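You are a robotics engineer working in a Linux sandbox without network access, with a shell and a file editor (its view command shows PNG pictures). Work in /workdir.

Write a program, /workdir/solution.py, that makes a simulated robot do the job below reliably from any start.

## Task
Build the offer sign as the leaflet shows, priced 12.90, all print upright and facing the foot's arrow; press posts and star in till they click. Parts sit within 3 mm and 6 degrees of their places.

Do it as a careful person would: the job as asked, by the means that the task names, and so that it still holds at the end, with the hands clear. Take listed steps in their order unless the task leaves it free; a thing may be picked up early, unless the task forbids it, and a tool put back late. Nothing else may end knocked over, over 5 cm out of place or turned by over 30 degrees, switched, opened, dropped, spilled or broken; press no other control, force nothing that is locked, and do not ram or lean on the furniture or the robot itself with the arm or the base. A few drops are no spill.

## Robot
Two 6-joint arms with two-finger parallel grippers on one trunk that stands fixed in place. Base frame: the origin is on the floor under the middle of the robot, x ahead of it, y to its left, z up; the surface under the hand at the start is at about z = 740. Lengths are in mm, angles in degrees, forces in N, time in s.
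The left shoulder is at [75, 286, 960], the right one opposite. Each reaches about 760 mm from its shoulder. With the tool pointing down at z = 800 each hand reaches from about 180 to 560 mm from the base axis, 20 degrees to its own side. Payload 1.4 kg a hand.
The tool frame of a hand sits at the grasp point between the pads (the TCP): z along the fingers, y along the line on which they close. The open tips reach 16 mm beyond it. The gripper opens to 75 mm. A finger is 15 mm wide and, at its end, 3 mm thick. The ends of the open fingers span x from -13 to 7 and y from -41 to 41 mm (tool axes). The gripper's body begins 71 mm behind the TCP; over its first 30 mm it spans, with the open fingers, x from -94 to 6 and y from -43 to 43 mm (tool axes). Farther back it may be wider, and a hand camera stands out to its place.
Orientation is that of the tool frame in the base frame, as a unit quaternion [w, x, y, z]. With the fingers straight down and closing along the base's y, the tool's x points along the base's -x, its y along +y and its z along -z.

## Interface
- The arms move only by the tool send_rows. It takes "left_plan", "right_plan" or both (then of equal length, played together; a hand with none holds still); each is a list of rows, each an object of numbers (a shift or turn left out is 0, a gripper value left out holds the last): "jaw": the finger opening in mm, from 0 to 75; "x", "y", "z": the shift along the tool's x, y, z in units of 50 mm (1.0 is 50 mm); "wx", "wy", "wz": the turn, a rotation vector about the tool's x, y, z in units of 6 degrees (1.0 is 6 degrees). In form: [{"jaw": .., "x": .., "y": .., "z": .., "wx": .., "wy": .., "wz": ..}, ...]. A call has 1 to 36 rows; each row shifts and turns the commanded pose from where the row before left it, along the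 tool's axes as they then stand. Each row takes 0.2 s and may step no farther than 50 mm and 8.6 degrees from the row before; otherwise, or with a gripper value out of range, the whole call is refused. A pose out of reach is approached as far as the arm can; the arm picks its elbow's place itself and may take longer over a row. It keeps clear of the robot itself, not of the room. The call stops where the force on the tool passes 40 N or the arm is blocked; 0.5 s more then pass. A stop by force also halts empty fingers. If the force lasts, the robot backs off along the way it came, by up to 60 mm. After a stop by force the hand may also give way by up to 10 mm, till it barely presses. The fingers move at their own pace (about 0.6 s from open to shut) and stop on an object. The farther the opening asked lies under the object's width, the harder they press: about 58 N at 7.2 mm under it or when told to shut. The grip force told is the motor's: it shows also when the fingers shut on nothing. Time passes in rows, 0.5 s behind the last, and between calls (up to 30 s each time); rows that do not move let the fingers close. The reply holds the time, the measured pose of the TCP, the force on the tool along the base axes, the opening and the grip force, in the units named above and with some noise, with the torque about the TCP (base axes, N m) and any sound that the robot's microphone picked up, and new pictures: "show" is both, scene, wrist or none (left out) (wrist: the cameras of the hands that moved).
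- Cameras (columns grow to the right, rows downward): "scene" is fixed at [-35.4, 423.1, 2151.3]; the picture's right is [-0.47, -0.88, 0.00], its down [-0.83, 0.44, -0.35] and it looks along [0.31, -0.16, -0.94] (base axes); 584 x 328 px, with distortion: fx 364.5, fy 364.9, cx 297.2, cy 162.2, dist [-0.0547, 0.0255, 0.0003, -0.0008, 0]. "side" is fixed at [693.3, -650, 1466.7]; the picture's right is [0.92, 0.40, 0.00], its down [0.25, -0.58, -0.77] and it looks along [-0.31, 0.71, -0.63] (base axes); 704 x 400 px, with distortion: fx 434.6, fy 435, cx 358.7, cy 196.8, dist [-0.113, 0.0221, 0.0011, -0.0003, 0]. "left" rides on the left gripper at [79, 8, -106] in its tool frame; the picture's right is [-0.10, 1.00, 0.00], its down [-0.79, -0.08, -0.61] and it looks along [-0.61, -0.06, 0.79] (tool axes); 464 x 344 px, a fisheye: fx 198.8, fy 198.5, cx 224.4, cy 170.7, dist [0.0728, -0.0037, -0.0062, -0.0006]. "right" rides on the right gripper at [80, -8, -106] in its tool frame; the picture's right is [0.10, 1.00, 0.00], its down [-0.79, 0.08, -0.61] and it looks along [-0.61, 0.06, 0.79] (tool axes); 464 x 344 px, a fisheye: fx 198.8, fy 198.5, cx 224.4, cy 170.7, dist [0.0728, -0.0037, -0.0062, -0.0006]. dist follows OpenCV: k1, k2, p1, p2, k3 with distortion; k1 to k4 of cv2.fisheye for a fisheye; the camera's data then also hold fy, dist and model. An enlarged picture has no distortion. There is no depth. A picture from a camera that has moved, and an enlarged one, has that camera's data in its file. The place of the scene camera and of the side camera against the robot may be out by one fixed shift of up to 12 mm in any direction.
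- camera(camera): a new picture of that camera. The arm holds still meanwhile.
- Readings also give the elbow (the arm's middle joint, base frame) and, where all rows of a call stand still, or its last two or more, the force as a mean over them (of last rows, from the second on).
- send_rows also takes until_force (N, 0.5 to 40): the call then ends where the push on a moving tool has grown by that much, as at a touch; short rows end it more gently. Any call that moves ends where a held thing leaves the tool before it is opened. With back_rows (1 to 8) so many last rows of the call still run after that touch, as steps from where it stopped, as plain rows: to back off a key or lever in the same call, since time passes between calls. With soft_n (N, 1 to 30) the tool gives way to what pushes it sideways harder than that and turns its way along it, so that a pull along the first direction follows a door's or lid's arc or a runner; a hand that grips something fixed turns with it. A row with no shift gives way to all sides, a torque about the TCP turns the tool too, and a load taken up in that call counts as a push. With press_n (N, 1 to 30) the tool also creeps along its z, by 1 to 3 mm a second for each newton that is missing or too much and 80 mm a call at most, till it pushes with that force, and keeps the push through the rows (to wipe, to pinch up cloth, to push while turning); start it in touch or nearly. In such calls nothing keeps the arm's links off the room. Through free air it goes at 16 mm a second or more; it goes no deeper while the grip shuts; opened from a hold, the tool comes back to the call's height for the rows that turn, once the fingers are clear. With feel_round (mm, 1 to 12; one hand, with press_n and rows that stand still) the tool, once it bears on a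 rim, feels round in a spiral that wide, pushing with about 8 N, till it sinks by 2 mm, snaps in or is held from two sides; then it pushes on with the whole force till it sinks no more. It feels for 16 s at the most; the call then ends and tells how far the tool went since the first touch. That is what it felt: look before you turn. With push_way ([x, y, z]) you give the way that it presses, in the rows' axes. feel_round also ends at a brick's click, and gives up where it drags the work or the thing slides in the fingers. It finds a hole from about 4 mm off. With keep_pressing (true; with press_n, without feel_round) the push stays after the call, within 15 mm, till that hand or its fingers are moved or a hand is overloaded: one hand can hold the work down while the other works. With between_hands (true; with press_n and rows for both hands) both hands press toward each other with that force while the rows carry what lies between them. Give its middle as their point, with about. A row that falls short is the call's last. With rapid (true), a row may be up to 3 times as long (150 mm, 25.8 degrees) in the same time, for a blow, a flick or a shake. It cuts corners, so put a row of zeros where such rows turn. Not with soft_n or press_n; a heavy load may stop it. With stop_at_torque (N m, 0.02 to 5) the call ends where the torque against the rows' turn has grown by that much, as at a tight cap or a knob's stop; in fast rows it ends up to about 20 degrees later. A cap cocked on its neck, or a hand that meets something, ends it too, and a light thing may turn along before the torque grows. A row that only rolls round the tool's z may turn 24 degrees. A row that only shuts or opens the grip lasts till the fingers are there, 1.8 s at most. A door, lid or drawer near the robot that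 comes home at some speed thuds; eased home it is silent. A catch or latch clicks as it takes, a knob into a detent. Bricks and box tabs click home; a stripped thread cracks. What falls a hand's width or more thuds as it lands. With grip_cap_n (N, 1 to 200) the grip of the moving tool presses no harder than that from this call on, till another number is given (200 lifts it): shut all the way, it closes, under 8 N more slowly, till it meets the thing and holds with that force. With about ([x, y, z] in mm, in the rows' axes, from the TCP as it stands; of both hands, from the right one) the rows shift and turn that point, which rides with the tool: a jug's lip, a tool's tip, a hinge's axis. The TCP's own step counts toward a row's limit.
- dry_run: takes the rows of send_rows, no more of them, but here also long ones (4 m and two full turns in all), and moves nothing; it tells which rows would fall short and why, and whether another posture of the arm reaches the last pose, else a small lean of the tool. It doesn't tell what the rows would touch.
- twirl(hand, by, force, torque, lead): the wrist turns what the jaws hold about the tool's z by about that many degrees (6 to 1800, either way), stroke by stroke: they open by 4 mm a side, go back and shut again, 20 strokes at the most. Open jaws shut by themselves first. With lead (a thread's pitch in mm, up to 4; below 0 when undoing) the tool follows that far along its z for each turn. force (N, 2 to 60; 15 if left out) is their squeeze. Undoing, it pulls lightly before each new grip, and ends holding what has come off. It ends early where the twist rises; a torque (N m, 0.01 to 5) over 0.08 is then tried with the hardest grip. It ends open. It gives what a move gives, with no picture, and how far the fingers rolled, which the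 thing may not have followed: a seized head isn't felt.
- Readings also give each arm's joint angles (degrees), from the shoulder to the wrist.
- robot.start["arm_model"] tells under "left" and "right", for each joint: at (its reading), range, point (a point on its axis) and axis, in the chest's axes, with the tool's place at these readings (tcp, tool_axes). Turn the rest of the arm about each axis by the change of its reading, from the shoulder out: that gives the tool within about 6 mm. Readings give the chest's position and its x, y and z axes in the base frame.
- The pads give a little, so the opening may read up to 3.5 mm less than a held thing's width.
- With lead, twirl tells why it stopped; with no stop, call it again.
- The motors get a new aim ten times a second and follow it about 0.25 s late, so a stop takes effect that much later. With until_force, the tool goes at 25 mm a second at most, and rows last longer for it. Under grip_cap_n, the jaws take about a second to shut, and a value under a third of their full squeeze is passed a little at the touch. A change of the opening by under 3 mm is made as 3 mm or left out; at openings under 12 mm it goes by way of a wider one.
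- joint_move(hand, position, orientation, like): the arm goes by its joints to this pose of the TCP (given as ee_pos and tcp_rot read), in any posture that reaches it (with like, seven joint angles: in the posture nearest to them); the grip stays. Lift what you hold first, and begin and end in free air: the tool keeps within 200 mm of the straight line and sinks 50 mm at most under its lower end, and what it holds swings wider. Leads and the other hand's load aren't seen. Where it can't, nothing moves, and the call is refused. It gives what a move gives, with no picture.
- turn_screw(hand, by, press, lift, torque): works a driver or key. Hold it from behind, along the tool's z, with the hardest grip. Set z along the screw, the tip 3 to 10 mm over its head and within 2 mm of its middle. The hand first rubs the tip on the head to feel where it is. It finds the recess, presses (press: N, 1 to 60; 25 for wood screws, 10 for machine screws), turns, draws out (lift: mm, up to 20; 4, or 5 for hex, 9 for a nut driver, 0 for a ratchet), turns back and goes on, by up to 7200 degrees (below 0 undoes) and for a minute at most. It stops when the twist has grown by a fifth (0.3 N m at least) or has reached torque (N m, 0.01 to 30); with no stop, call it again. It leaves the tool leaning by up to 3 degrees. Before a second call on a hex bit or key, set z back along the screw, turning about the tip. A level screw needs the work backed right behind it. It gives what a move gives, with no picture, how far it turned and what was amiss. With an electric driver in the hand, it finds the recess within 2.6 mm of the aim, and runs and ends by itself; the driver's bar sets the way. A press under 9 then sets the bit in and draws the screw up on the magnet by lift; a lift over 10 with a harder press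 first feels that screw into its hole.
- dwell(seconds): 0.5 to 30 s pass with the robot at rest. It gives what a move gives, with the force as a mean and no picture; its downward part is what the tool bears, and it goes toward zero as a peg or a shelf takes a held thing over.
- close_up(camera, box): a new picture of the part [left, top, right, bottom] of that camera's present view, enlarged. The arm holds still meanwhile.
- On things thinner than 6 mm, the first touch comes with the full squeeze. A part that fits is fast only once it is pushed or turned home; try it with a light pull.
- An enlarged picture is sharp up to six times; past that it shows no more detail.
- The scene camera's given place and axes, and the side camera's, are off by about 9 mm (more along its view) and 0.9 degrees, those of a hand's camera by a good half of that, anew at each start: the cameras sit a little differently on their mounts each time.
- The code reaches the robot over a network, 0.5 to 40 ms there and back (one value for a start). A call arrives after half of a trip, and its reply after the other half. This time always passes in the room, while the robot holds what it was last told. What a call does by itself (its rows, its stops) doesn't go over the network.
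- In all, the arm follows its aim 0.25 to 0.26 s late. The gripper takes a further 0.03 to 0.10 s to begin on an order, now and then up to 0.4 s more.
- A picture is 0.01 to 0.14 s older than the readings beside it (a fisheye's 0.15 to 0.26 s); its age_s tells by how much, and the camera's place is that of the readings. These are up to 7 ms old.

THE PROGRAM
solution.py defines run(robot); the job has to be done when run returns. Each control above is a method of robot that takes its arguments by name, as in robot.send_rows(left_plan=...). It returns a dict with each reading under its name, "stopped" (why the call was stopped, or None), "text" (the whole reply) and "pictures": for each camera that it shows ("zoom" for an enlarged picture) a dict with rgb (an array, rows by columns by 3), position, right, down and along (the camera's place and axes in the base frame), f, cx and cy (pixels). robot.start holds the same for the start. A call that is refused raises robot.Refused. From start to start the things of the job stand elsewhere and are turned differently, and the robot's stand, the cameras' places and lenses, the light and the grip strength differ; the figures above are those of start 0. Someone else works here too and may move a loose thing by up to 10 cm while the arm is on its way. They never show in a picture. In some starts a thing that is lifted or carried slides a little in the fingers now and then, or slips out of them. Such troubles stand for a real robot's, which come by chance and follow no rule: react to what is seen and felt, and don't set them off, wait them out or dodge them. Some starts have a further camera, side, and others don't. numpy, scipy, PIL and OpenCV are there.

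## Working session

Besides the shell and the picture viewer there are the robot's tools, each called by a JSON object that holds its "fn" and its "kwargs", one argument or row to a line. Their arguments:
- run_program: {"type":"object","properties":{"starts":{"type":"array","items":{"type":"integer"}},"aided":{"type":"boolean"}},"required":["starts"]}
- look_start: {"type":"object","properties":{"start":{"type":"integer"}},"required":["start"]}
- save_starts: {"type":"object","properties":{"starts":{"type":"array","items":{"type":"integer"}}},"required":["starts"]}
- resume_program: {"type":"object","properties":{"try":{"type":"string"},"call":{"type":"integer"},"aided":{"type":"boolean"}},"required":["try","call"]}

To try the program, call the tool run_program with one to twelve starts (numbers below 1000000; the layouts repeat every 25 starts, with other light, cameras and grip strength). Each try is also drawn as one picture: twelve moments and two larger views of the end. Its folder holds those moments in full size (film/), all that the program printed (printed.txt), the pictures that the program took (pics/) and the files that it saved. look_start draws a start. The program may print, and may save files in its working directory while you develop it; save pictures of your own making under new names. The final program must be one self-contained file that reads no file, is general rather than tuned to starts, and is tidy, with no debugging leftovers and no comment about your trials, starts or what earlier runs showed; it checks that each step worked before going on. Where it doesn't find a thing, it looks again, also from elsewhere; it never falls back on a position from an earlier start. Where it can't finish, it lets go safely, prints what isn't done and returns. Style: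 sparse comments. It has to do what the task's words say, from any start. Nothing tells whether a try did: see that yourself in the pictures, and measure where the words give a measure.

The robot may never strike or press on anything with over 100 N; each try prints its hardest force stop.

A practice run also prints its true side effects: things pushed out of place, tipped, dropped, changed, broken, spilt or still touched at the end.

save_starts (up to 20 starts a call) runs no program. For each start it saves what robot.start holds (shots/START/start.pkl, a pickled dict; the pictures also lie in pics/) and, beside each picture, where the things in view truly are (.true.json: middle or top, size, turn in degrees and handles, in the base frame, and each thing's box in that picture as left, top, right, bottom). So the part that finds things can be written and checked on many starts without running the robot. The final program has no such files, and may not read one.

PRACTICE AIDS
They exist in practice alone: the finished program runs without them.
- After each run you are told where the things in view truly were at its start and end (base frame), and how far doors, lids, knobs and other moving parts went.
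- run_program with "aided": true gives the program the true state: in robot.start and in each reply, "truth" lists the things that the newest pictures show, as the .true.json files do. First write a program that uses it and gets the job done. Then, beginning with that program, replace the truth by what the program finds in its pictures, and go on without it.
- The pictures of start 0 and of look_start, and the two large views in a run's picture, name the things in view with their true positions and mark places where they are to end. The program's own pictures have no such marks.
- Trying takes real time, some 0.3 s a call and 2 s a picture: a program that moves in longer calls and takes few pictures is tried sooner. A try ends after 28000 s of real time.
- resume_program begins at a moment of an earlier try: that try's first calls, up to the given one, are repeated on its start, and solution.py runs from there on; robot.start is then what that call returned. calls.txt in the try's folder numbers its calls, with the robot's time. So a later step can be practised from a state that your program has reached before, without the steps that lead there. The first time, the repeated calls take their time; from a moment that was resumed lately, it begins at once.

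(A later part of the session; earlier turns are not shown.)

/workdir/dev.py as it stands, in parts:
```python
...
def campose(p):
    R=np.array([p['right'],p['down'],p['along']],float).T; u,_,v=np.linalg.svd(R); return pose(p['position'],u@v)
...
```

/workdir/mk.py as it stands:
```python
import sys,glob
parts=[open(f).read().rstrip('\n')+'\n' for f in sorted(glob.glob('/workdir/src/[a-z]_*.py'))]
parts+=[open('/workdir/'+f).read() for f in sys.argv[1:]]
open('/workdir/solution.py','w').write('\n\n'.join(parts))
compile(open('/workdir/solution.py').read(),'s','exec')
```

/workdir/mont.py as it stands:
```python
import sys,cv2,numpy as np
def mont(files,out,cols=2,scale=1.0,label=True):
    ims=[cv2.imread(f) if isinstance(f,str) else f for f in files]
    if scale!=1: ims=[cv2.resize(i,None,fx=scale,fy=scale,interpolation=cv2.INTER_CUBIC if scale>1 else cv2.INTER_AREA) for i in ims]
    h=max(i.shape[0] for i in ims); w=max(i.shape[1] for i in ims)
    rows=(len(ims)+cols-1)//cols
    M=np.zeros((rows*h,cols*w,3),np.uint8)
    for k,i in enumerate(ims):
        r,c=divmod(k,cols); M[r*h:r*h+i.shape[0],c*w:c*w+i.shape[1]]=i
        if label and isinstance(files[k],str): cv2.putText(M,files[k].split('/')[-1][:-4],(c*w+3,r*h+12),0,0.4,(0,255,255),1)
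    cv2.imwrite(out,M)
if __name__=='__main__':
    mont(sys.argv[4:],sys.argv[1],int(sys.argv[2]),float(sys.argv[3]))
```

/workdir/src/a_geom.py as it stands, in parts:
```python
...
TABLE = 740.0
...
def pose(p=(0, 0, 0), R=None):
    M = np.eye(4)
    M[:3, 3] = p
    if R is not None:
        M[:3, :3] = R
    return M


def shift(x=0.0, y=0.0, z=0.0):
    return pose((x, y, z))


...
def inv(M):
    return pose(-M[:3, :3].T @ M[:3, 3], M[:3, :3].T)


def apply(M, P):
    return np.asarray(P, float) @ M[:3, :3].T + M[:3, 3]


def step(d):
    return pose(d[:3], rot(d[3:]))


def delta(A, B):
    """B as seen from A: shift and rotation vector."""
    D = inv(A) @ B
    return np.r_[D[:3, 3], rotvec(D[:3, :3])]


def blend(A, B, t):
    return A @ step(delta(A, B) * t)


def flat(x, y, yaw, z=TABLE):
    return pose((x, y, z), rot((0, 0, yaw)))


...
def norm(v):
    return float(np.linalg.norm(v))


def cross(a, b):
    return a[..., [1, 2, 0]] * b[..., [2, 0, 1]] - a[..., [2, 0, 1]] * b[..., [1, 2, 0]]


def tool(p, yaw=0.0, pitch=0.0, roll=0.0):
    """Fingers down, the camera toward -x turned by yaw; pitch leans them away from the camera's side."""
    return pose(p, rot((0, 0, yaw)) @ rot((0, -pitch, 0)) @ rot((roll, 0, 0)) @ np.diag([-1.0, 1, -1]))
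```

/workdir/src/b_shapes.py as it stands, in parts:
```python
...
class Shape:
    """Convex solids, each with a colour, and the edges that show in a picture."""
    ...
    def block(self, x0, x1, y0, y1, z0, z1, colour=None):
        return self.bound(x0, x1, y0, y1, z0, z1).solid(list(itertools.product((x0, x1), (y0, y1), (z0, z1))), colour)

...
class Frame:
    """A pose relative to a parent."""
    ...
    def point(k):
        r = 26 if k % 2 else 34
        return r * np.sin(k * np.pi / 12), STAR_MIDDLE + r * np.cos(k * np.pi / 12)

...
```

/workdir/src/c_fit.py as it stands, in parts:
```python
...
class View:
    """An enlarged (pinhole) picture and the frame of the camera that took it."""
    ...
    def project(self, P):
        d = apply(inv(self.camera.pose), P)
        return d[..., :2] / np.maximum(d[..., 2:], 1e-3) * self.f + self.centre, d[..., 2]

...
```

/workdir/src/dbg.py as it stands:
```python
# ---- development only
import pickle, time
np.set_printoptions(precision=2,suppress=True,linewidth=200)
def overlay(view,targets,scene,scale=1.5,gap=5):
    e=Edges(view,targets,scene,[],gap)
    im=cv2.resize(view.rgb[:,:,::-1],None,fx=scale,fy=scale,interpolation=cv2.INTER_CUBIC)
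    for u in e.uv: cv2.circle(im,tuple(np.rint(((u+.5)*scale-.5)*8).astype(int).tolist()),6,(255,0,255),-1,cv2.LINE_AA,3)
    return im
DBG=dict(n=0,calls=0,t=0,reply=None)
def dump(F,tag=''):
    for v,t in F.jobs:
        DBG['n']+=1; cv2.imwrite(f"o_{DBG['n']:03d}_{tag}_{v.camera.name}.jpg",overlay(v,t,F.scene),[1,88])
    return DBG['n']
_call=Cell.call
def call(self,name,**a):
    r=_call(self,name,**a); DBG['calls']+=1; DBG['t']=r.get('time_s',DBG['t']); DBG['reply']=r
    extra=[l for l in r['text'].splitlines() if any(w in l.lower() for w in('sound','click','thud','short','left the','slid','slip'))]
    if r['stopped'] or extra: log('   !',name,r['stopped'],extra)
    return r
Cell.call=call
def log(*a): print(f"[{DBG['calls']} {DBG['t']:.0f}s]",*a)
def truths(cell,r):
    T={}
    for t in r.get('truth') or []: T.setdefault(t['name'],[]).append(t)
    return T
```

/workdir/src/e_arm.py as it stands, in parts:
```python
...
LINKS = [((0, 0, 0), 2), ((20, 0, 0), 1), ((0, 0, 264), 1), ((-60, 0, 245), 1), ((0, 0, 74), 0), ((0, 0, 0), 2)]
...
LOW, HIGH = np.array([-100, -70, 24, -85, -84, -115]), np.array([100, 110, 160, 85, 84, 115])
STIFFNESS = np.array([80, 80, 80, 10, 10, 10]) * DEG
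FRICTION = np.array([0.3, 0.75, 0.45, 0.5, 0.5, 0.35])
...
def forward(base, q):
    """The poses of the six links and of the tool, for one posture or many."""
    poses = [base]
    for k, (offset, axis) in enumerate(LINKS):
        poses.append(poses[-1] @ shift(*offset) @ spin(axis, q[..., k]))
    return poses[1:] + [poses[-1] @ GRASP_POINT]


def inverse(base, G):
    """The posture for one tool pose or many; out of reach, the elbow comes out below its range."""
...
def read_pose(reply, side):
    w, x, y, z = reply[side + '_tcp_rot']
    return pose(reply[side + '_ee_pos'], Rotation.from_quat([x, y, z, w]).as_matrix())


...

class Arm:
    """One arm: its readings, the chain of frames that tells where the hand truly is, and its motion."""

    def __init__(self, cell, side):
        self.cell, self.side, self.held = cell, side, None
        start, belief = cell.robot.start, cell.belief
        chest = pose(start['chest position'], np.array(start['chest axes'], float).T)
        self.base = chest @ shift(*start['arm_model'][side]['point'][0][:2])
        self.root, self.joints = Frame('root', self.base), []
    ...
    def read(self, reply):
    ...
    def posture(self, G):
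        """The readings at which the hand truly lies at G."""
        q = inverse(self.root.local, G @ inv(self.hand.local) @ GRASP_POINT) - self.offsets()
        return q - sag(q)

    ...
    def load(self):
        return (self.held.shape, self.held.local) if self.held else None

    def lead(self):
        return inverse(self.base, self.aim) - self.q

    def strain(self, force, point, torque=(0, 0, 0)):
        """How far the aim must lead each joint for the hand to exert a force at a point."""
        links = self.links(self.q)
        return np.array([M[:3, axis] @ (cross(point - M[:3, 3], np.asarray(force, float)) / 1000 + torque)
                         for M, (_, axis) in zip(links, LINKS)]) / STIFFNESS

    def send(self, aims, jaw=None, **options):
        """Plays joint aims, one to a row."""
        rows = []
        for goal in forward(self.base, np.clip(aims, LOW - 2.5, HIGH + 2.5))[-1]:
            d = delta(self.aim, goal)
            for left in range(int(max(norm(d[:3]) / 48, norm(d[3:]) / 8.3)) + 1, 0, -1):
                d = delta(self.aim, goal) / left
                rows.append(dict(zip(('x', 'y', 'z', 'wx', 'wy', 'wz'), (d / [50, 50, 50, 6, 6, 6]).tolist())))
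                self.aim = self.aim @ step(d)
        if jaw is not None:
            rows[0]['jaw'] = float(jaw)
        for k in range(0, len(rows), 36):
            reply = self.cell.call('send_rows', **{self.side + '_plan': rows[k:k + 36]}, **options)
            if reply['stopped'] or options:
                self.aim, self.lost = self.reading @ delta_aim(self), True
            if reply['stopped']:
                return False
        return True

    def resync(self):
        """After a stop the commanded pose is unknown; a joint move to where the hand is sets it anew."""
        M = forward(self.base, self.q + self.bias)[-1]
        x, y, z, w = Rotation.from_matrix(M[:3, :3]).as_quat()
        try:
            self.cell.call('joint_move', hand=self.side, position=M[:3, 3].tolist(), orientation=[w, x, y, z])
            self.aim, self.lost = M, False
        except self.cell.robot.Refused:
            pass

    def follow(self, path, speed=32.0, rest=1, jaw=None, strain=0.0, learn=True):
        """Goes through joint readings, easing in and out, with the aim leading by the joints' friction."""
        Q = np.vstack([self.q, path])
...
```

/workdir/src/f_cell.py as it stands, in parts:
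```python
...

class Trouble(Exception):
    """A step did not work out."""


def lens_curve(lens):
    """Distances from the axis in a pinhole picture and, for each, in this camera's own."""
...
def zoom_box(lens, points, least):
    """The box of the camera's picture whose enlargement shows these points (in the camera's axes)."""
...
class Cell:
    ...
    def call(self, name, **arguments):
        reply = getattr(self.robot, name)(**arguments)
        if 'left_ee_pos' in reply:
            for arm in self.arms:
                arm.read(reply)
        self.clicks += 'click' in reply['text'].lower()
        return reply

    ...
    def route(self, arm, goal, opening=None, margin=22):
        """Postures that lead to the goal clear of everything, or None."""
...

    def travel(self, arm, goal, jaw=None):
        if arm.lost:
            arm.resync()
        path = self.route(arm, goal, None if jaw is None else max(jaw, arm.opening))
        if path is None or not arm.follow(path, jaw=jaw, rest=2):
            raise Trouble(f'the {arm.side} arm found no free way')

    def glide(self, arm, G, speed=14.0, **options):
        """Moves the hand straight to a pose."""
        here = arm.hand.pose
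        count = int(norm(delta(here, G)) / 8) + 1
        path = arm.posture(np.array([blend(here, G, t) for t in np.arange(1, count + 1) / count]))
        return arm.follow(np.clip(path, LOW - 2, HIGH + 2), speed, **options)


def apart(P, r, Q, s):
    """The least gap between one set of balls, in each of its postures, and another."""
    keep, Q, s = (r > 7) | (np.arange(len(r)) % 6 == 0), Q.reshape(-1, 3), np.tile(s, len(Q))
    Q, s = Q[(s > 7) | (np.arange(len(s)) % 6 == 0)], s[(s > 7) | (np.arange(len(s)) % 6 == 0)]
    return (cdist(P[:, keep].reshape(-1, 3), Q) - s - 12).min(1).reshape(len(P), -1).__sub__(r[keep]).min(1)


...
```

View /workdir/v/a.png

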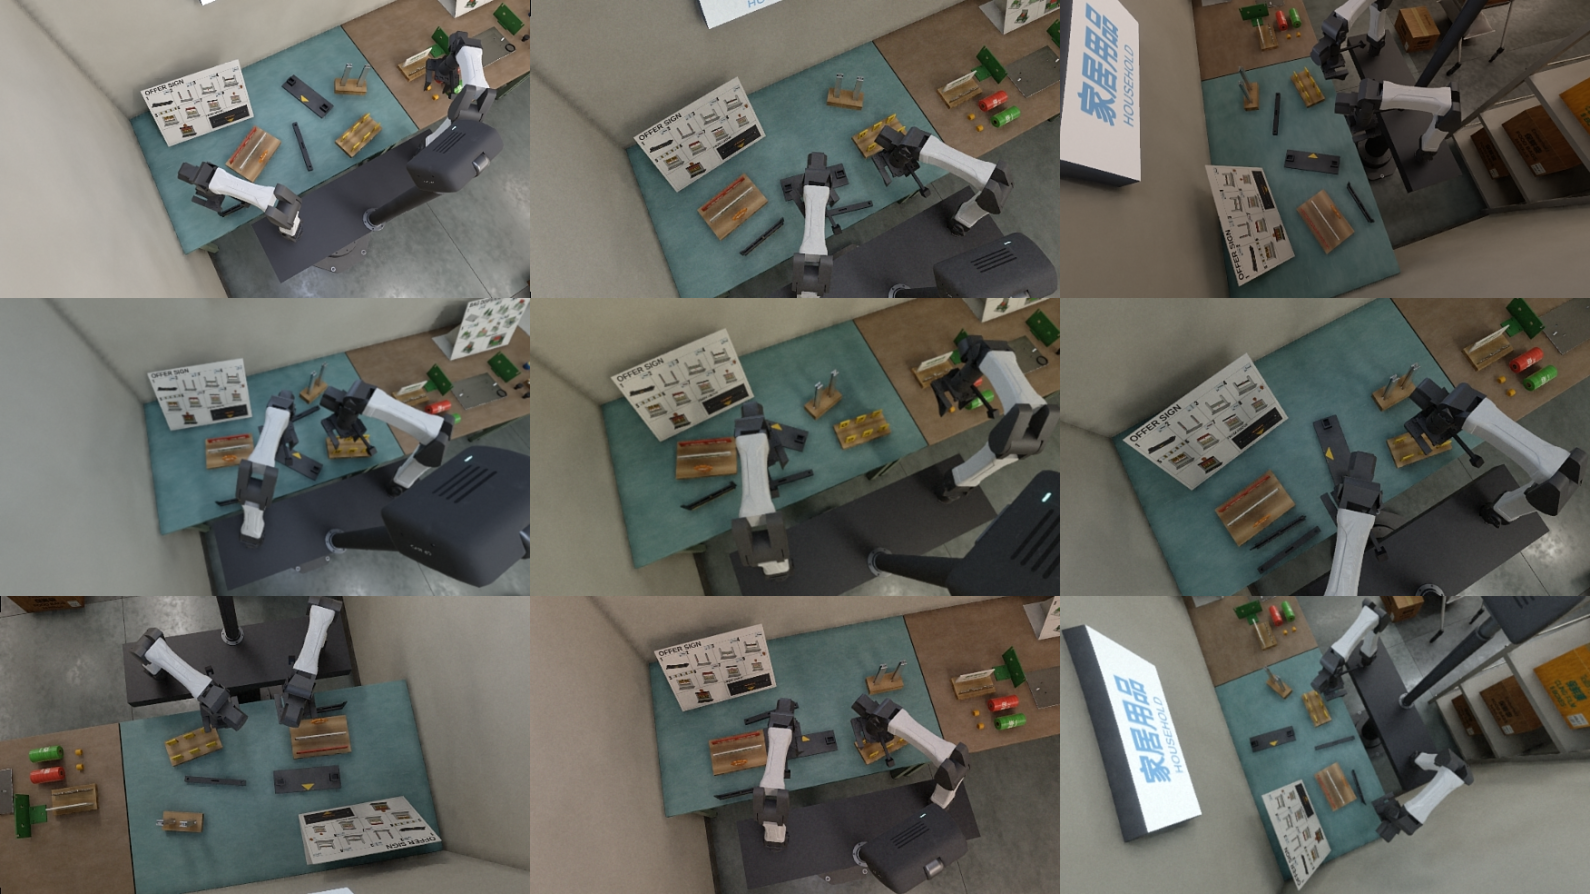

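```bash
cd /workdir; python3 - <<'EOF'
s=open('src/e_arm.py').read()
i=s.index('    def lead(self):')
s=s[:i]+'''    def lead(self):
        return inverse(self.base, self.aim) - self.q

    def strain(self, force, point, torque=(0, 0, 0), q=None):
        """How far the aim must lead each joint for the hand to exert a force at a point."""
        links = self.links(self.q if q is None else q)
        return np.array([M[:3, axis] @ (cross(point - M[:3, 3], np.asarray(force, float)) / 1000 + torque)
                         for M, (_, axis) in zip(links, LINKS)]) / STIFFNESS

    def resync(self):
        """Rows go on from the commanded pose; a joint move to where the hand is makes that pose known."""
        self.aim = forward(self.base, np.clip(self.q + self.bias, LOW - 2, HIGH + 2))[-1]
        x, y, z, w = Rotation.from_matrix(self.aim[:3, :3]).as_quat()
        try:
            self.cell.call('joint_move', hand=self.side, position=self.aim[:3, 3].tolist(), orientation=[w, x, y, z])
        except self.cell.robot.Refused:
            self.aim = self.reading
        self.lost = False

    def send(self, aims, jaw=None):
        """Plays joint aims, one to a row."""
        if self.lost:
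            self.resync()
        rows, units = [], np.array([50, 50, 50, 6, 6, 6])
        for goal in forward(self.base, np.clip(aims, LOW - [0, 0, 2.5, 2.5, 2.5, 2.5], HIGH + 2.5))[-1]:
            d = delta(self.aim, goal)
            for left in range(int(max(norm(d[:3]) / 48, norm(d[3:]) / 8.3)) + 1, 0, -1):
                d = np.round(delta(self.aim, goal) / left / units, 3)
                rows.append(dict(zip(('x', 'y', 'z', 'wx', 'wy', 'wz'), d.tolist())))
                self.aim = self.aim @ step(d * units)
        if jaw is not None:
            rows[0]['jaw'] = float(jaw)
        for k in range(0, len(rows), 36):
            stopped = self.cell.call('send_rows', **{self.side + '_plan': rows[k:k + 36]})['stopped']
            if stopped:
                self.lost = True
                raise Trouble(f'the {self.side} arm was stopped: {stopped}')

    def hold(self, rows=1, jaw=None):
        self.send([self.q + self.lead()] * rows, jaw)

    def follow(self, path, speed=32.0, rest=1, jaw=None):
        """Goes through joint readings, easing in and out, with the aim leading by the joints' friction."""
        Q = np.vstack([self.q, path])
        Q = np.concatenate([np.linspace(a, b, 2 + int(np.abs(b - a).max()))[k > 0:] for k, (a, b) in enumerate(zip(Q, Q[1:]))])
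        tips = forward(self.base, Q)[-1][:, :3, 3]
        lengths = np.maximum(np.linalg.norm(np.diff(tips, axis=0), axis=1), 5 * np.abs(np.diff(Q, axis=0)).max(1))
        way = np.r_[0, np.cumsum(lengths + 1e-6)]
        count = int(way[-1] / speed + np.sqrt(way[-1] / 12)) + 1
        pace = np.minimum(np.minimum(np.arange(count) + 1, count - np.arange(count)), 4)
        points = np.stack([np.interp(np.cumsum(pace) / pace.sum() * way[-1], way, Q[:, k]) for k in range(6)], axis=1)
        lead, aims = np.clip(self.lead() - self.bias, -FRICTION, FRICTION), []
        for change, q in zip(np.diff(points, axis=0, prepend=[self.q]), points):
            lead = np.clip(lead + 3 * change, -FRICTION, FRICTION)
            aims.append(q + self.bias + lead)
        self.send(aims + aims[-1:] * rest, jaw)
        moved = (np.abs(lead) > 0.99 * FRICTION) & (np.abs(Q[-1] - Q[0]) > 1.5)
        self.bias = np.clip(self.bias + np.clip(0.5 * (Q[-1] - self.q), -1, 1) * moved, -4, 4)
'''
s=s.replace("class Arm:",'''class Trouble(Exception):
    """A step did not work out."""


class Arm:''')
open('src/e_arm.py','w').write(s)
s=open('src/f_cell.py').read()
s=s.replace('''class Trouble(Exception):
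    """A step did not work out."""


''','')
i=s.index('    def travel(self'); j=s.index('def apart(')
s=s[:i]+'''    def travel(self, arm, goal, jaw=None):
        arm.resync()
        path = self.route(arm, goal, None if jaw is None else max(jaw, arm.opening))
        if path is None:
            raise Trouble(f'the {arm.side} arm found no free way')
        arm.follow(path, jaw=jaw, rest=2)

    def glide(self, arm, G, speed=14.0, **options):
        """Moves the hand straight to a pose."""
        here = arm.hand.pose
        count = int(norm(delta(here, G)) / 8) + 1
        path = arm.posture(np.array([blend(here, G, t) for t in np.arange(1, count + 1) / count]))
        arm.follow(np.clip(path, LOW - 2, HIGH + 2), speed, **options)


'''+s[j:]
open('src/f_cell.py','w').write(s)
EOF
cat > ex/e3.py <<'EOF'
PARK=np.array([75,-35,125,70,0,0.])
def run(robot):
    c=Cell(robot); D=dict(start=robot.start,pics=[])
    c.things=[Frame('u',shift(z=TABLE),Shape().block(180,900,-600,700,0,215))]
    for arm,s in zip(c.arms,(1,-1)):
        c.travel(arm,PARK*[s,1,1,1,1,1],jaw=75)
    def shot(eye,P):
        box=zoom_box(eye.lens,apply(inv(eye.camera.pose),P),.08); r=c.call('close_up',camera=eye.camera.name,box=box)
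        D['pics'].append(dict(cam=eye.camera.name,pic=r['pictures']['zoom'],truth=r.get('truth'),q=[a.q for a in c.arms]))
    for y0,y1 in ((-520,660),(-520,-60),(-150,300),(200,660)):
        shot(c,np.array([(x,y,z) for x in(180,880) for y in(y0,y1) for z in(740,800)],float))
    for arm,s in zip(c.arms,(1,-1)):
        shot(arm,apply(arm.hand.pose,[(5,62,-50),(5,-62,-50),(-30,0,35)]))
        for G in [tool((330,s*280,1010),-s*5,20),tool((380,s*120,1040),-s*85,10),tool((360,s*250,1020),s*50,15),tool((420,s*60,1040),-s*30,35)]:
            q=arm.posture(G); c.travel(arm,q); arm.hold(1)
            shot(arm,apply(arm.camera.pose,[(-110,-110,100),(110,30,100)]))
        c.travel(arm,PARK*[s,1,1,1,1,1])
    pickle.dump(D,open('d.pkl','wb'))
EOF
python3 mk.py src/dbg.py ex/e3.py; python3 - <<'EOF'
from dev import *
st=pickle.load(open('shots/0/start.pkl','rb'))
base=pose(st['chest position'],np.array(st['chest axes'],float).T)@shift(*st['arm_model']['left']['point'][0][:2]); s=1
for G in [tool((330,s*280,1010),-s*5,20),tool((380,s*120,1040),-s*85,10),tool((360,s*250,1020),s*50,15),tool((420,s*60,1040),-s*30,35)]: print(inverse(base,G))
print(forward(base,np.array([75,-35,125,70,0,0.]))[-1][:3,3]); print(st['arm_model']['left']['range'],st['arm_model']['left']['at'],inverse(base,read_pose(st,'left')))
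EOF
```

```text
[ -4.22  -8.91 105.81  63.1    0.27   0.74]
[-31.21  24.67  59.35  90.04   8.05  53.37]
[ -9.59   5.43  88.6   78.24 -12.9  -58.71]
[-34.32  13.75  79.56  51.77  -2.47  -3.54]
[100.28 449.32 995.31]
[[-148.0, 173.0], [-88.0, 118.0], [0.0, 0.0], [2.0, 175.0], [-88.0, 88.0], [2.0, 178.0], [-118.0, 118.0]] [42.52, 13.75, 0.0, 84.37, 81.57, 89.48, 42.24] [-42.56  13.69  84.43  81.58   0.5  -42.21]
```

```bash
cd /workdir; python3 - <<'EOF'
s=open('ex/e3.py').read()
s=s.replace("for G in [tool((330,s*280,1010),-s*5,20),tool((380,s*120,1040),-s*85,10),tool((360,s*250,1020),s*50,15),tool((420,s*60,1040),-s*30,35)]:","for q in np.array([[-4,-9,106,63,0,0],[-30,14,72,74,14,55],[-8,3,89,72,-18,-58],[-36,14,80,50,0,-3]])*[s,1,1,1,s,s]:").replace("q=arm.posture(G); ","")
open('ex/e3.py','w').write(s)
EOF
python3 mk.py src/dbg.py ex/e3.py
```

```text
(no output)
```

{"fn": "run_program", "kwargs": {
  "starts": [1,3,5,7,8,10,11,12],
  "aided": true
}}

```text
start 1: the program ran to its end; ended at 77 s after 46 calls; force stops 0; side effects: none; picture: runs/015_start1/film.png
truly, at the start (base frame, mm): sign foot middle [463.0, 50.0, 757.0], turned 78.0 degrees; name slat middle [522.0, 376.0, 769.0], turned -77.0 degrees; header slat middle [575.0, 389.0, 769.0], turned -77.0 degrees; price cassette middle [359.0, 323.0, 778.0], turned -77.0 degrees; figure nine tile middle [477.0, -215.0, 780.0], turned -87.0 degrees; figure one tile middle [484.0, -355.0, 780.0], turned -87.0 degrees; figure zero tile middle [541.0, -212.0, 780.0], turned -87.0 degrees; figure two tile middle [544.0, -281.0, 780.0], turned -87.0 degrees; top rail middle [314.0, 8.0, 749.0], turned -104.0 degrees; sign post middle [703.0, -273.0, 846.0], turned -127.0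 degrees; sign post middle [751.0, -208.0, 846.0], turned -127.0 degrees; sale star middle [468.0, 363.0, 788.0], turned -77.0 degrees; figure five tile middle [481.0, -285.0, 780.0], turned -87.0 degrees; tile block middle [513.0, -283.0, 751.0], turned -87.0 degrees; figure seven tile middle [548.0, -351.0, 780.0], turned -87.0 degrees; slat block middle [522.0, 376.0, 750.0], turned -77.0 degrees
truly, at the end (base frame, mm): sign foot middle [463.0, 50.0, 757.0], turned 78.0 degrees; name slat middle [522.0, 376.0, 769.0], turned -77.0 degrees; header slat middle [575.0, 389.0, 769.0], turned -77.0 degrees; price cassette middle [359.0, 323.0, 778.0], turned -77.0 degrees; figure nine tile middle [477.0, -215.0, 780.0], turned -87.0 degrees; figure one tile middle [484.0, -355.0, 780.0], turned -87.0 degrees; figure zero tile middle [541.0, -212.0, 780.0], turned -87.0 degrees; figure two tile middle [544.0, -281.0, 780.0], turned -87.0 degrees; top rail middle [314.0, 8.0, 749.0], turned -104.0 degrees; sign post middle [703.0, -273.0, 846.0], turned -127.0 degrees; sign post middle [751.0, -208.0, 846.0], turned -127.0 degrees; sale star middle [468.0, 363.0, 788.0], turned -77.0 degrees; end cap middle [349.0, -682.0, 751.0], turned -178.0 degrees

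start 3: the program ran to its end; ended at 76 s after 46 calls; force stops 0; side effects: none; picture: runs/015_start3/film.png
truly, at the start (base frame, mm): sign foot middle [529.0, 158.0, 757.0], turned -24.0 degrees; name slat middle [547.0, 434.0, 769.0], turned -70.0 degrees; header slat middle [598.0, 452.0, 769.0], turned -70.0 degrees; price cassette middle [378.0, 407.0, 778.0], turned -76.0 degrees; figure nine tile middle [400.0, -184.0, 780.0], turned -79.0 degrees; figure one tile middle [427.0, -322.0, 780.0], turned -79.0 degrees; figure zero tile middle [463.0, -172.0, 780.0], turned -79.0 degrees; figure two tile middle [476.0, -241.0, 780.0], turned -79.0 degrees; top rail middle [637.0, -144.0, 749.0], turned -106.0 degrees; sign post middle [737.0, -314.0, 846.0], turned -99.0 degrees; sign post middle [749.0, -235.0, 846.0], turned -99.0 degrees; sale star middle [495.0, 415.0, 788.0], turned -70.0 degrees; figure five tile middle [413.0, -253.0, 780.0], turned -79.0 degrees; tile block middle [445.0, -247.0, 751.0], turned -79.0 degrees; figure seven tile middle [490.0, -309.0, 780.0], turned -79.0 degrees
truly, at the end (base frame, mm): sign foot middle [529.0, 158.0, 757.0], turned -24.0 degrees; name slat middle [547.0, 434.0, 769.0], turned -70.0 degrees; header slat middle [598.0, 452.0, 769.0], turned -70.0 degrees; price cassette middle [378.0, 407.0, 778.0], turned -76.0 degrees; figure nine tile middle [400.0, -184.0, 780.0], turned -79.0 degrees; figure one tile middle [427.0, -322.0, 780.0], turned -79.0 degrees; figure zero tile middle [463.0, -172.0, 780.0], turned -79.0 degrees; figure two tile middle [476.0, -241.0, 780.0], turned -79.0 degrees; top rail middle [637.0, -144.0, 749.0], turned -106.0 degrees; sign post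 middle [737.0, -314.0, 846.0], turned -99.0 degrees; sign post middle [749.0, -235.0, 846.0], turned -99.0 degrees; sale star middle [495.0, 415.0, 788.0], turned -70.0 degrees; figure five tile middle [413.0, -253.0, 780.0], turned -79.0 degrees; end cap middle [399.0, -632.0, 751.0], turned -178.0 degrees

start 5: the program ran to its end; ended at 76 s after 46 calls; force stops 0; side effects: none; picture: runs/015_start5/film.png
truly, at the start (base frame, mm): sign foot middle [340.0, 16.0, 757.0], turned 43.0 degrees; name slat middle [480.0, 297.0, 769.0], turned -100.0 degrees; header slat middle [535.0, 288.0, 769.0], turned -100.0 degrees; price cassette middle [239.0, 313.0, 778.0], turned -96.0 degrees; figure nine tile middle [307.0, -181.0, 780.0], turned -105.0 degrees; figure one tile middle [270.0, -317.0, 780.0], turned -105.0 degrees; figure zero tile middle [369.0, -198.0, 780.0], turned -105.0 degrees; figure two tile middle [350.0, -266.0, 780.0], turned -105.0 degrees; top rail middle [555.0, -90.0, 749.0], turned 100.0 degrees; sign post middle [695.0, -253.0, 846.0], turned -64.0 degrees; sign post middle [659.0, -181.0, 846.0], turned -64.0 degrees; sale star middle [426.0, 306.0, 788.0], turned -100.0 degrees; figure five tile middle [288.0, -249.0, 780.0], turned -105.0 degrees; tile block middle [319.0, -257.0, 751.0], turned -105.0 degrees; figure seven tile middle [332.0, -333.0, 780.0], turned -105.0 degrees; slat block middle [480.0, 297.0, 750.0], turned -100.0 degrees
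truly, at the end (base frame, mm): sign foot middle [340.0, 16.0, 757.0], turned 43.0 degrees; name slat middle [480.0, 297.0, 769.0], turned -100.0 degrees; header slat middle [535.0, 288.0, 769.0], turned -100.0 degrees; price cassette middle [239.0, 313.0, 778.0], turned -96.0 degrees; figure nine tile middle [307.0, -181.0, 780.0], turned -105.0 degrees; figure one tile middle [270.0, -317.0, 780.0], turned -105.0 degrees; figure zero tile middle [369.0, -198.0, 780.0], turned -105.0 degrees; figure two tile middle [350.0, -266.0, 780.0], turned -105.0 degrees; top rail middle [555.0, -90.0, 749.0], turned 100.0 degrees; sign post middle [695.0, -253.0, 846.0], turned -64.0 degrees; sign post middle [659.0, -181.0, 846.0], turned -64.0 degrees; sale star middle [426.0, 306.0, 788.0], turned -100.0 degrees; figure seven tile middle [332.0, -333.0, 780.0], turned -105.0 degrees; figure five tile middle [288.0, -249.0, 780.0], turned -105.0 degrees; tile block middle [319.0, -257.0, 751.0], turned -105.0 degrees; end cap middle [299.0, -682.0, 751.0], turned -178.0 degrees

start 7: the program ran to its end; ended at 76 s after 46 calls; force stops 0; side effects: none; picture: runs/015_start7/film.png
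truly, at the start (base frame, mm): sign foot middle [535.0, 142.0, 757.0], turned 51.0 degrees; name slat middle [539.0, 424.0, 769.0], turned -107.0 degrees; header slat middle [592.0, 408.0, 769.0], turned -107.0 degrees; price cassette middle [385.0, 451.0, 778.0], turned -85.0 degrees; figure nine tile middle [384.0, -116.0, 780.0], turned -93.0 degrees; figure one tile middle [376.0, -256.0, 780.0], turned -93.0 degrees; figure zero tile middle [448.0, -120.0, 780.0], turned -93.0 degrees; figure two tile middle [444.0, -190.0, 780.0], turned -93.0 degrees; top rail middle [340.0, 186.0, 749.0], turned -96.0 degrees; sign post middle [596.0, -130.0, 846.0], turned -71.0 degrees; sign post middle [569.0, -54.0, 846.0], turned -71.0 degrees; sale star middle [487.0, 440.0, 788.0], turned -107.0 degrees; end cap middle [349.0, -582.0, 751.0], turned -178.0 degrees; figure seven tile middle [440.0, -260.0, 780.0], turned -93.0 degrees; end cap middle [409.0, -582.0, 751.0], turned -178.0 degrees; figure five tile middle [380.0, -186.0, 780.0], turned -93.0 degrees
truly, at the end (base frame, mm): sign foot middle [535.0, 142.0, 757.0], turned 51.0 degrees; name slat middle [539.0, 424.0, 769.0], turned -107.0 degrees; header slat middle [592.0, 408.0, 769.0], turned -107.0 degrees; price cassette middle [385.0, 451.0, 778.0], turned -85.0 degrees; figure nine tile middle [384.0, -116.0, 780.0], turned -93.0 degrees; figure one tile middle [376.0, -256.0, 780.0], turned -93.0 degrees; figure zero tile middle [448.0, -120.0, 780.0], turned -93.0 degrees; figure two tile middle [444.0, -190.0, 780.0], turned -93.0 degrees; top rail middle [340.0, 186.0, 749.0], turned -96.0 degrees; sign post middle [596.0, -130.0, 846.0], turned -71.0 degrees; sign post middle [569.0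, -54.0, 846.0], turned -71.0 degrees; sale star middle [487.0, 440.0, 788.0], turned -107.0 degrees; end cap middle [349.0, -582.0, 751.0], turned -178.0 degrees; end cap middle [409.0, -582.0, 751.0], turned -178.0 degrees; green produce roll middle [339.0, -707.0, 765.0], turned 180.0 degrees; figure five tile middle [380.0, -186.0, 780.0], turned -93.0 degrees

start 8: the program ran to its end; ended at 77 s after 46 calls; force stops 0; side effects: none; picture: runs/015_start8/film.png
truly, at the start (base frame, mm): sign foot middle [487.0, -2.0, 757.0], turned 169.0 degrees; name slat middle [461.0, 335.0, 769.0], turned -84.0 degrees; header slat middle [515.0, 341.0, 769.0], turned -84.0 degrees; price cassette middle [346.0, 300.0, 778.0], turned -89.0 degrees; figure nine tile middle [342.0, -193.0, 780.0], turned -101.0 degrees; figure one tile middle [315.0, -331.0, 780.0], turned -101.0 degrees; figure zero tile middle [405.0, -205.0, 780.0], turned -101.0 degrees; figure two tile middle [391.0, -274.0, 780.0], turned -101.0 degrees; top rail middle [281.0, 301.0, 749.0], turned 95.0 degrees; sign post middle [568.0, -335.0, 846.0], turned -90.0 degrees; sign post middle [568.0, -255.0, 846.0], turned -90.0 degrees; sale star middle [406.0, 329.0, 788.0], turned -84.0 degrees; figure five tile middle [329.0, -262.0, 780.0], turned -101.0 degrees; tile block middle [360.0, -268.0, 751.0], turned -101.0 degrees; figure seven tile middle [378.0, -343.0, 780.0], turned -101.0 degrees; post block middle [568.0, -295.0, 757.0], turned -90.0 degrees
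truly, at the end (base frame, mm): sign foot middle [487.0, -2.0, 757.0], turned 169.0 degrees; name slat middle [461.0, 335.0, 769.0], turned -84.0 degrees; header slat middle [515.0, 341.0, 769.0], turned -84.0 degrees; price cassette middle [346.0, 300.0, 778.0], turned -89.0 degrees; figure nine tile middle [342.0, -193.0, 780.0], turned -101.0 degrees; figure one tile middle [315.0, -331.0, 780.0], turned -101.0 degrees; figure zero tile middle [405.0, -205.0, 780.0], turned -101.0 degrees; figure two tile middle [391.0, -274.0, 780.0], turned -101.0 degrees; top rail middle [281.0, 301.0, 749.0], turned 95.0 degrees; sign post middle [568.0, -335.0, 846.0], turned -90.0 degrees; sign post middle [568.0, -255.0, 846.0], turned -90.0 degrees; sale star middle [406.0, 329.0, 788.0], turned -84.0 degrees; figure five tile middle [329.0, -262.0, 780.0], turned -101.0 degrees; figure seven tile middle [378.0, -343.0, 780.0], turned -101.0 degrees; tile block middle [360.0, -268.0, 751.0], turned -101.0 degrees; end cap middle [349.0, -682.0, 751.0], turned -178.0 degrees

start 10: the program ran to its end; ended at 76 s after 46 calls; force stops 0; side effects: none; picture: runs/015_start10/film.png
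truly, at the start (base frame, mm): sign foot middle [545.0, 202.0, 757.0], turned 86.0 degrees; name slat middle [387.0, 280.0, 769.0], turned -92.0 degrees; header slat middle [442.0, 278.0, 769.0], turned -92.0 degrees; price cassette middle [278.0, 302.0, 778.0], turned -89.0 degrees; figure nine tile middle [295.0, -160.0, 780.0], turned -78.0 degrees; figure one tile middle [324.0, -297.0, 780.0], turned -78.0 degrees; figure zero tile middle [357.0, -146.0, 780.0], turned -78.0 degrees; figure two tile middle [372.0, -215.0, 780.0], turned -78.0 degrees; top rail middle [496.0, -155.0, 749.0], turned 77.0 degrees; sign post middle [623.0, -336.0, 846.0], turned -102.0 degrees; sign post middle [640.0, -258.0, 846.0], turned -102.0 degrees; sale star middle [332.0, 282.0, 788.0], turned -92.0 degrees; figure five tile middle [309.0, -228.0, 780.0], turned -78.0 degrees; tile block middle [341.0, -222.0, 751.0], turned -78.0 degrees; slat block middle [387.0, 280.0, 750.0], turned -92.0 degrees; figure seven tile middle [387.0, -283.0, 780.0], turned -78.0 degrees
truly, at the end (base frame, mm): sign foot middle [545.0, 202.0, 757.0], turned 86.0 degrees; name slat middle [387.0, 280.0, 769.0], turned -92.0 degrees; header slat middle [442.0, 278.0, 769.0], turned -92.0 degrees; price cassette middle [278.0, 302.0, 778.0], turned -89.0 degrees; figure nine tile middle [295.0, -160.0, 780.0], turned -78.0 degrees; figure one tile middle [324.0, -297.0, 780.0], turned -78.0 degrees; figure zero tile middle [357.0, -146.0, 780.0], turned -78.0 degrees; figure two tile middle [372.0, -215.0, 780.0], turned -78.0 degrees; top rail middle [496.0, -155.0, 749.0], turned 77.0 degrees; sign post middle [623.0, -336.0, 846.0], turned -102.0 degrees; sign post middle [640.0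, -258.0, 846.0], turned -102.0 degrees; sale star middle [332.0, 282.0, 788.0], turned -92.0 degrees; figure five tile middle [309.0, -228.0, 780.0], turned -78.0 degrees; figure seven tile middle [387.0, -283.0, 780.0], turned -78.0 degrees; end cap middle [299.0, -682.0, 751.0], turned -178.0 degrees; tile block middle [341.0, -222.0, 751.0], turned -78.0 degrees

start 11: the program ran to its end; ended at 77 s after 46 calls; force stops 0; side effects: none; picture: runs/015_start11/film.png
truly, at the start (base frame, mm): sign foot middle [421.0, 118.0, 757.0], turned 89.0 degrees; name slat middle [449.0, 394.0, 769.0], turned -90.0 degrees; header slat middle [504.0, 394.0, 769.0], turned -90.0 degrees; price cassette middle [281.0, 411.0, 778.0], turned -89.0 degrees; figure nine tile middle [316.0, -141.0, 780.0], turned -75.0 degrees; figure one tile middle [353.0, -276.0, 780.0], turned -75.0 degrees; figure zero tile middle [377.0, -124.0, 780.0], turned -75.0 degrees; figure two tile middle [396.0, -191.0, 780.0], turned -75.0 degrees; top rail middle [588.0, 229.0, 749.0], turned -83.0 degrees; sign post middle [623.0, -318.0, 846.0], turned -90.0 degrees; sign post middle [623.0, -238.0, 846.0], turned -90.0 degrees; sale star middle [394.0, 394.0, 788.0], turned -90.0 degrees; figure five tile middle [334.0, -208.0, 780.0], turned -75.0 degrees; tile block middle [365.0, -200.0, 751.0], turned -75.0 degrees; figure seven tile middle [414.0, -259.0, 780.0], turned -75.0 degrees; slat block middle [449.0, 394.0, 750.0], turned -90.0 degrees
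truly, at the end (base frame, mm): sign foot middle [421.0, 118.0, 757.0], turned 89.0 degrees; name slat middle [449.0, 394.0, 769.0], turned -90.0 degrees; header slat middle [504.0, 394.0, 769.0], turned -90.0 degrees; price cassette middle [281.0, 411.0, 778.0], turned -89.0 degrees; figure nine tile middle [316.0, -141.0, 780.0], turned -75.0 degrees; figure one tile middle [353.0, -276.0, 780.0], turned -75.0 degrees; figure zero tile middle [377.0, -124.0, 780.0], turned -75.0 degrees; figure two tile middle [396.0, -191.0, 780.0], turned -75.0 degrees; top rail middle [588.0, 229.0, 749.0], turned -83.0 degrees; sign post middle [623.0, -318.0, 846.0], turned -90.0 degrees; sign post middle [623.0, -238.0, 846.0], turned -90.0 degrees; sale star middle [394.0, 394.0, 788.0], turned -90.0 degrees; end cap middle [349.0, -632.0, 751.0], turned -178.0 degrees; figure five tile middle [334.0, -208.0, 780.0], turned -75.0 degrees; slat block middle [449.0, 394.0, 750.0], turned -90.0 degrees; figure seven tile middle [414.0, -259.0, 780.0], turned -75.0 degrees

start 12: the program ran to its end; ended at 76 s after 46 calls; force stops 0; side effects: none; picture: runs/015_start12/film.png
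truly, at the start (base frame, mm): sign foot middle [723.0, -119.0, 757.0], turned 173.0 degrees; name slat middle [495.0, 272.0, 769.0], turned -85.0 degrees; header slat middle [550.0, 278.0, 769.0], turned -85.0 degrees; price cassette middle [376.0, 324.0, 778.0], turned -95.0 degrees; figure nine tile middle [385.0, -121.0, 780.0], turned -89.0 degrees; figure one tile middle [388.0, -261.0, 780.0], turned -89.0 degrees; figure zero tile middle [449.0, -120.0, 780.0], turned -89.0 degrees; figure two tile middle [450.0, -190.0, 780.0], turned -89.0 degrees; top rail middle [399.0, 44.0, 749.0], turned 173.0 degrees; sign post middle [590.0, -434.0, 846.0], turned -64.0 degrees; sign post middle [555.0, -362.0, 846.0], turned -64.0 degrees; sale star middle [441.0, 267.0, 788.0], turned -85.0 degrees; figure five tile middle [386.0, -191.0, 780.0], turned -89.0 degrees; tile block middle [418.0, -191.0, 751.0], turned -89.0 degrees; figure seven tile middle [452.0, -260.0, 780.0], turned -89.0 degrees; slat block middle [495.0, 272.0, 750.0], turned -85.0 degrees
truly, at the end (base frame, mm): sign foot middle [723.0, -119.0, 757.0], turned 173.0 degrees; name slat middle [495.0, 272.0, 769.0], turned -85.0 degrees; header slat middle [550.0, 278.0, 769.0], turned -85.0 degrees; price cassette middle [376.0, 324.0, 778.0], turned -95.0 degrees; figure nine tile middle [385.0, -121.0, 780.0], turned -89.0 degrees; figure one tile middle [388.0, -261.0, 780.0], turned -89.0 degrees; figure zero tile middle [449.0, -120.0, 780.0], turned -89.0 degrees; figure two tile middle [450.0, -190.0, 780.0], turned -89.0 degrees; top rail middle [399.0, 44.0, 749.0], turned 173.0 degrees; sign post middle [590.0, -434.0, 846.0], turned -64.0 degrees; sign post middle [555.0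, -362.0, 846.0], turned -64.0 degrees; sale star middle [441.0, 267.0, 788.0], turned -85.0 degrees; figure five tile middle [386.0, -191.0, 780.0], turned -89.0 degrees; end cap middle [349.0, -732.0, 751.0], turned -178.0 degrees; figure seven tile middle [452.0, -260.0, 780.0], turned -89.0 degrees
```

```bash
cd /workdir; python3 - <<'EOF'
import pickle,cv2,numpy as np
rows=[]
for s in (3,8):
    D=pickle.load(open(f'runs/015_start{s}/d.pkl','rb')); P=D['pics']
    print([(p['cam'],p['pic']['rgb'].shape[:2],round(p['pic']['f'])) for p in P])
    def fit(p,w=400,h=300):
        im=p['pic']['rgb'][:,:,::-1]; k=min(w/im.shape[1],h/im.shape[0]); im=cv2.resize(im,None,fx=k,fy=k,interpolation=cv2.INTER_AREA); o=np.zeros((h,w,3),np.uint8); o[:im.shape[0],:im.shape[1]]=im[:h,:w]; return o
    rows.append(np.hstack([fit(p) for p in P[:4]]))
    rows.append(np.hstack([fit(p,h=255) for p in (P[5],P[7],P[10],P[13])]))
cv2.imwrite('v/a.png',np.vstack(rows))
EOF
```

```text
[('scene', (327, 584), 288), ('scene', (327, 584), 696), ('scene', (327, 584), 585), ('scene', (327, 584), 502), ('left', (464, 464), 337), ('left', (464, 464), 210), ('left', (464, 464), 210), ('left', (464, 464), 210), ('left', (464, 464), 210), ('right', (464, 464), 338), ('right', (464, 464), 210), ('right', (464, 464), 210), ('right', (464, 464), 210), ('right', (464, 464), 210)]
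[('scene', (327, 584), 336), ('scene', (327, 584), 458), ('scene', (327, 584), 429), ('scene', (327, 584), 465), ('left', (464, 464), 336), ('left', (464, 464), 210), ('left', (464, 464), 210), ('left', (464, 464), 210), ('left', (464, 464), 210), ('right', (464, 464), 339), ('right', (464, 464), 210), ('right', (464, 464), 210), ('right', (464, 464), 210), ('right', (464, 464), 210)]
```

View /workdir/v/a.png

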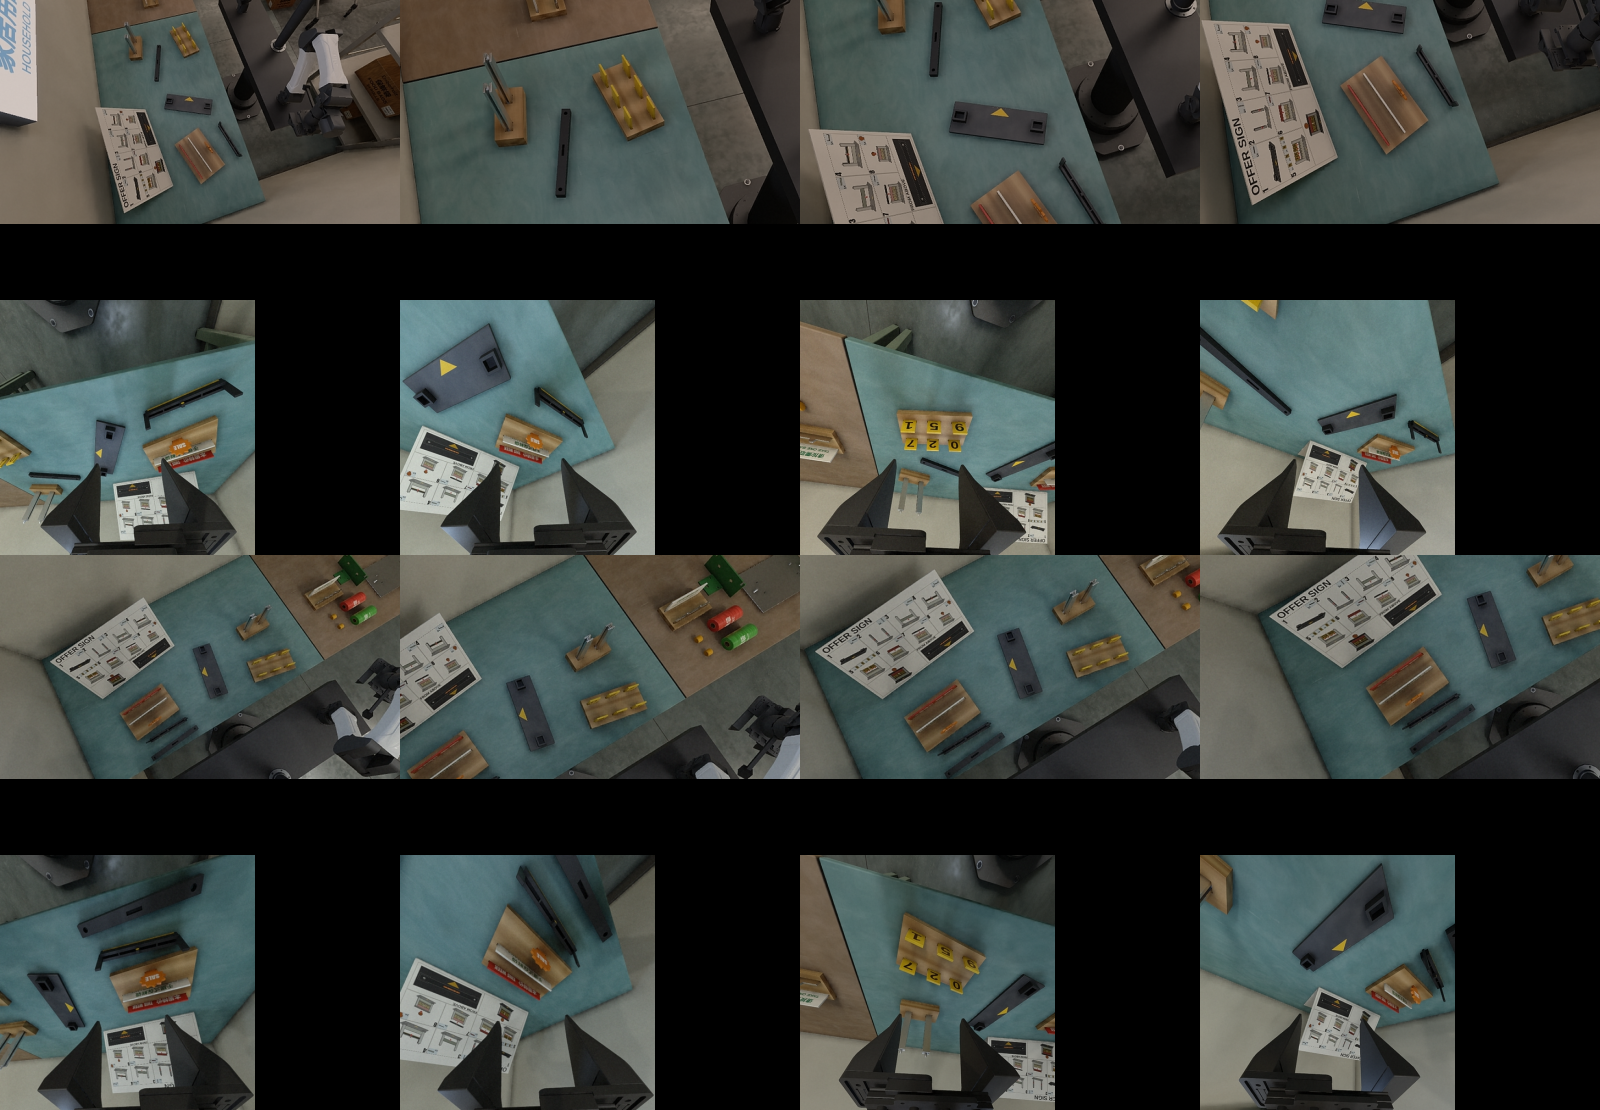

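```bash
cd /workdir; cat > t.py <<'EOF'
from dev import *
from scipy.optimize import least_squares
for s,k,uv in ((8,0,[(103,143),(174,89),(145,44),(52,105)]),(3,0,[(125,212),(173,186),(150,112),(96,107)])):
    D=pickle.load(open(f'runs/015_start{s}/d.pkl','rb')); p=D['pics'][k]['pic']; v=View(p,Frame('c',campose(p))); uv=np.array(uv)*584/400
    def P(a): return apply(flat(*a[:3]),[(-a[3]/2,0,0),(a[3]/2,0,0),(a[3]/2,a[4],a[5]),(-a[3]/2,a[4],a[5])])
    r=least_squares(lambda a:(v.project(P(a))[0]-uv).ravel(),[650,400,-90,400,150,200]); print(r.x,r.fun)
EOF
python3 t.py
```

```text
[650.66 303.53 -81.76 426.52 150.58 252.36] [-0.87 -1.09  0.66  1.34 -0.59 -1.24  0.75  1.01]
[ 843.43  533.87   -2.71 -237.54 -402.63  210.14] [ -1.34  -8.8   -0.16   9.36  -0.46 -12.95   1.86  12.32]
```

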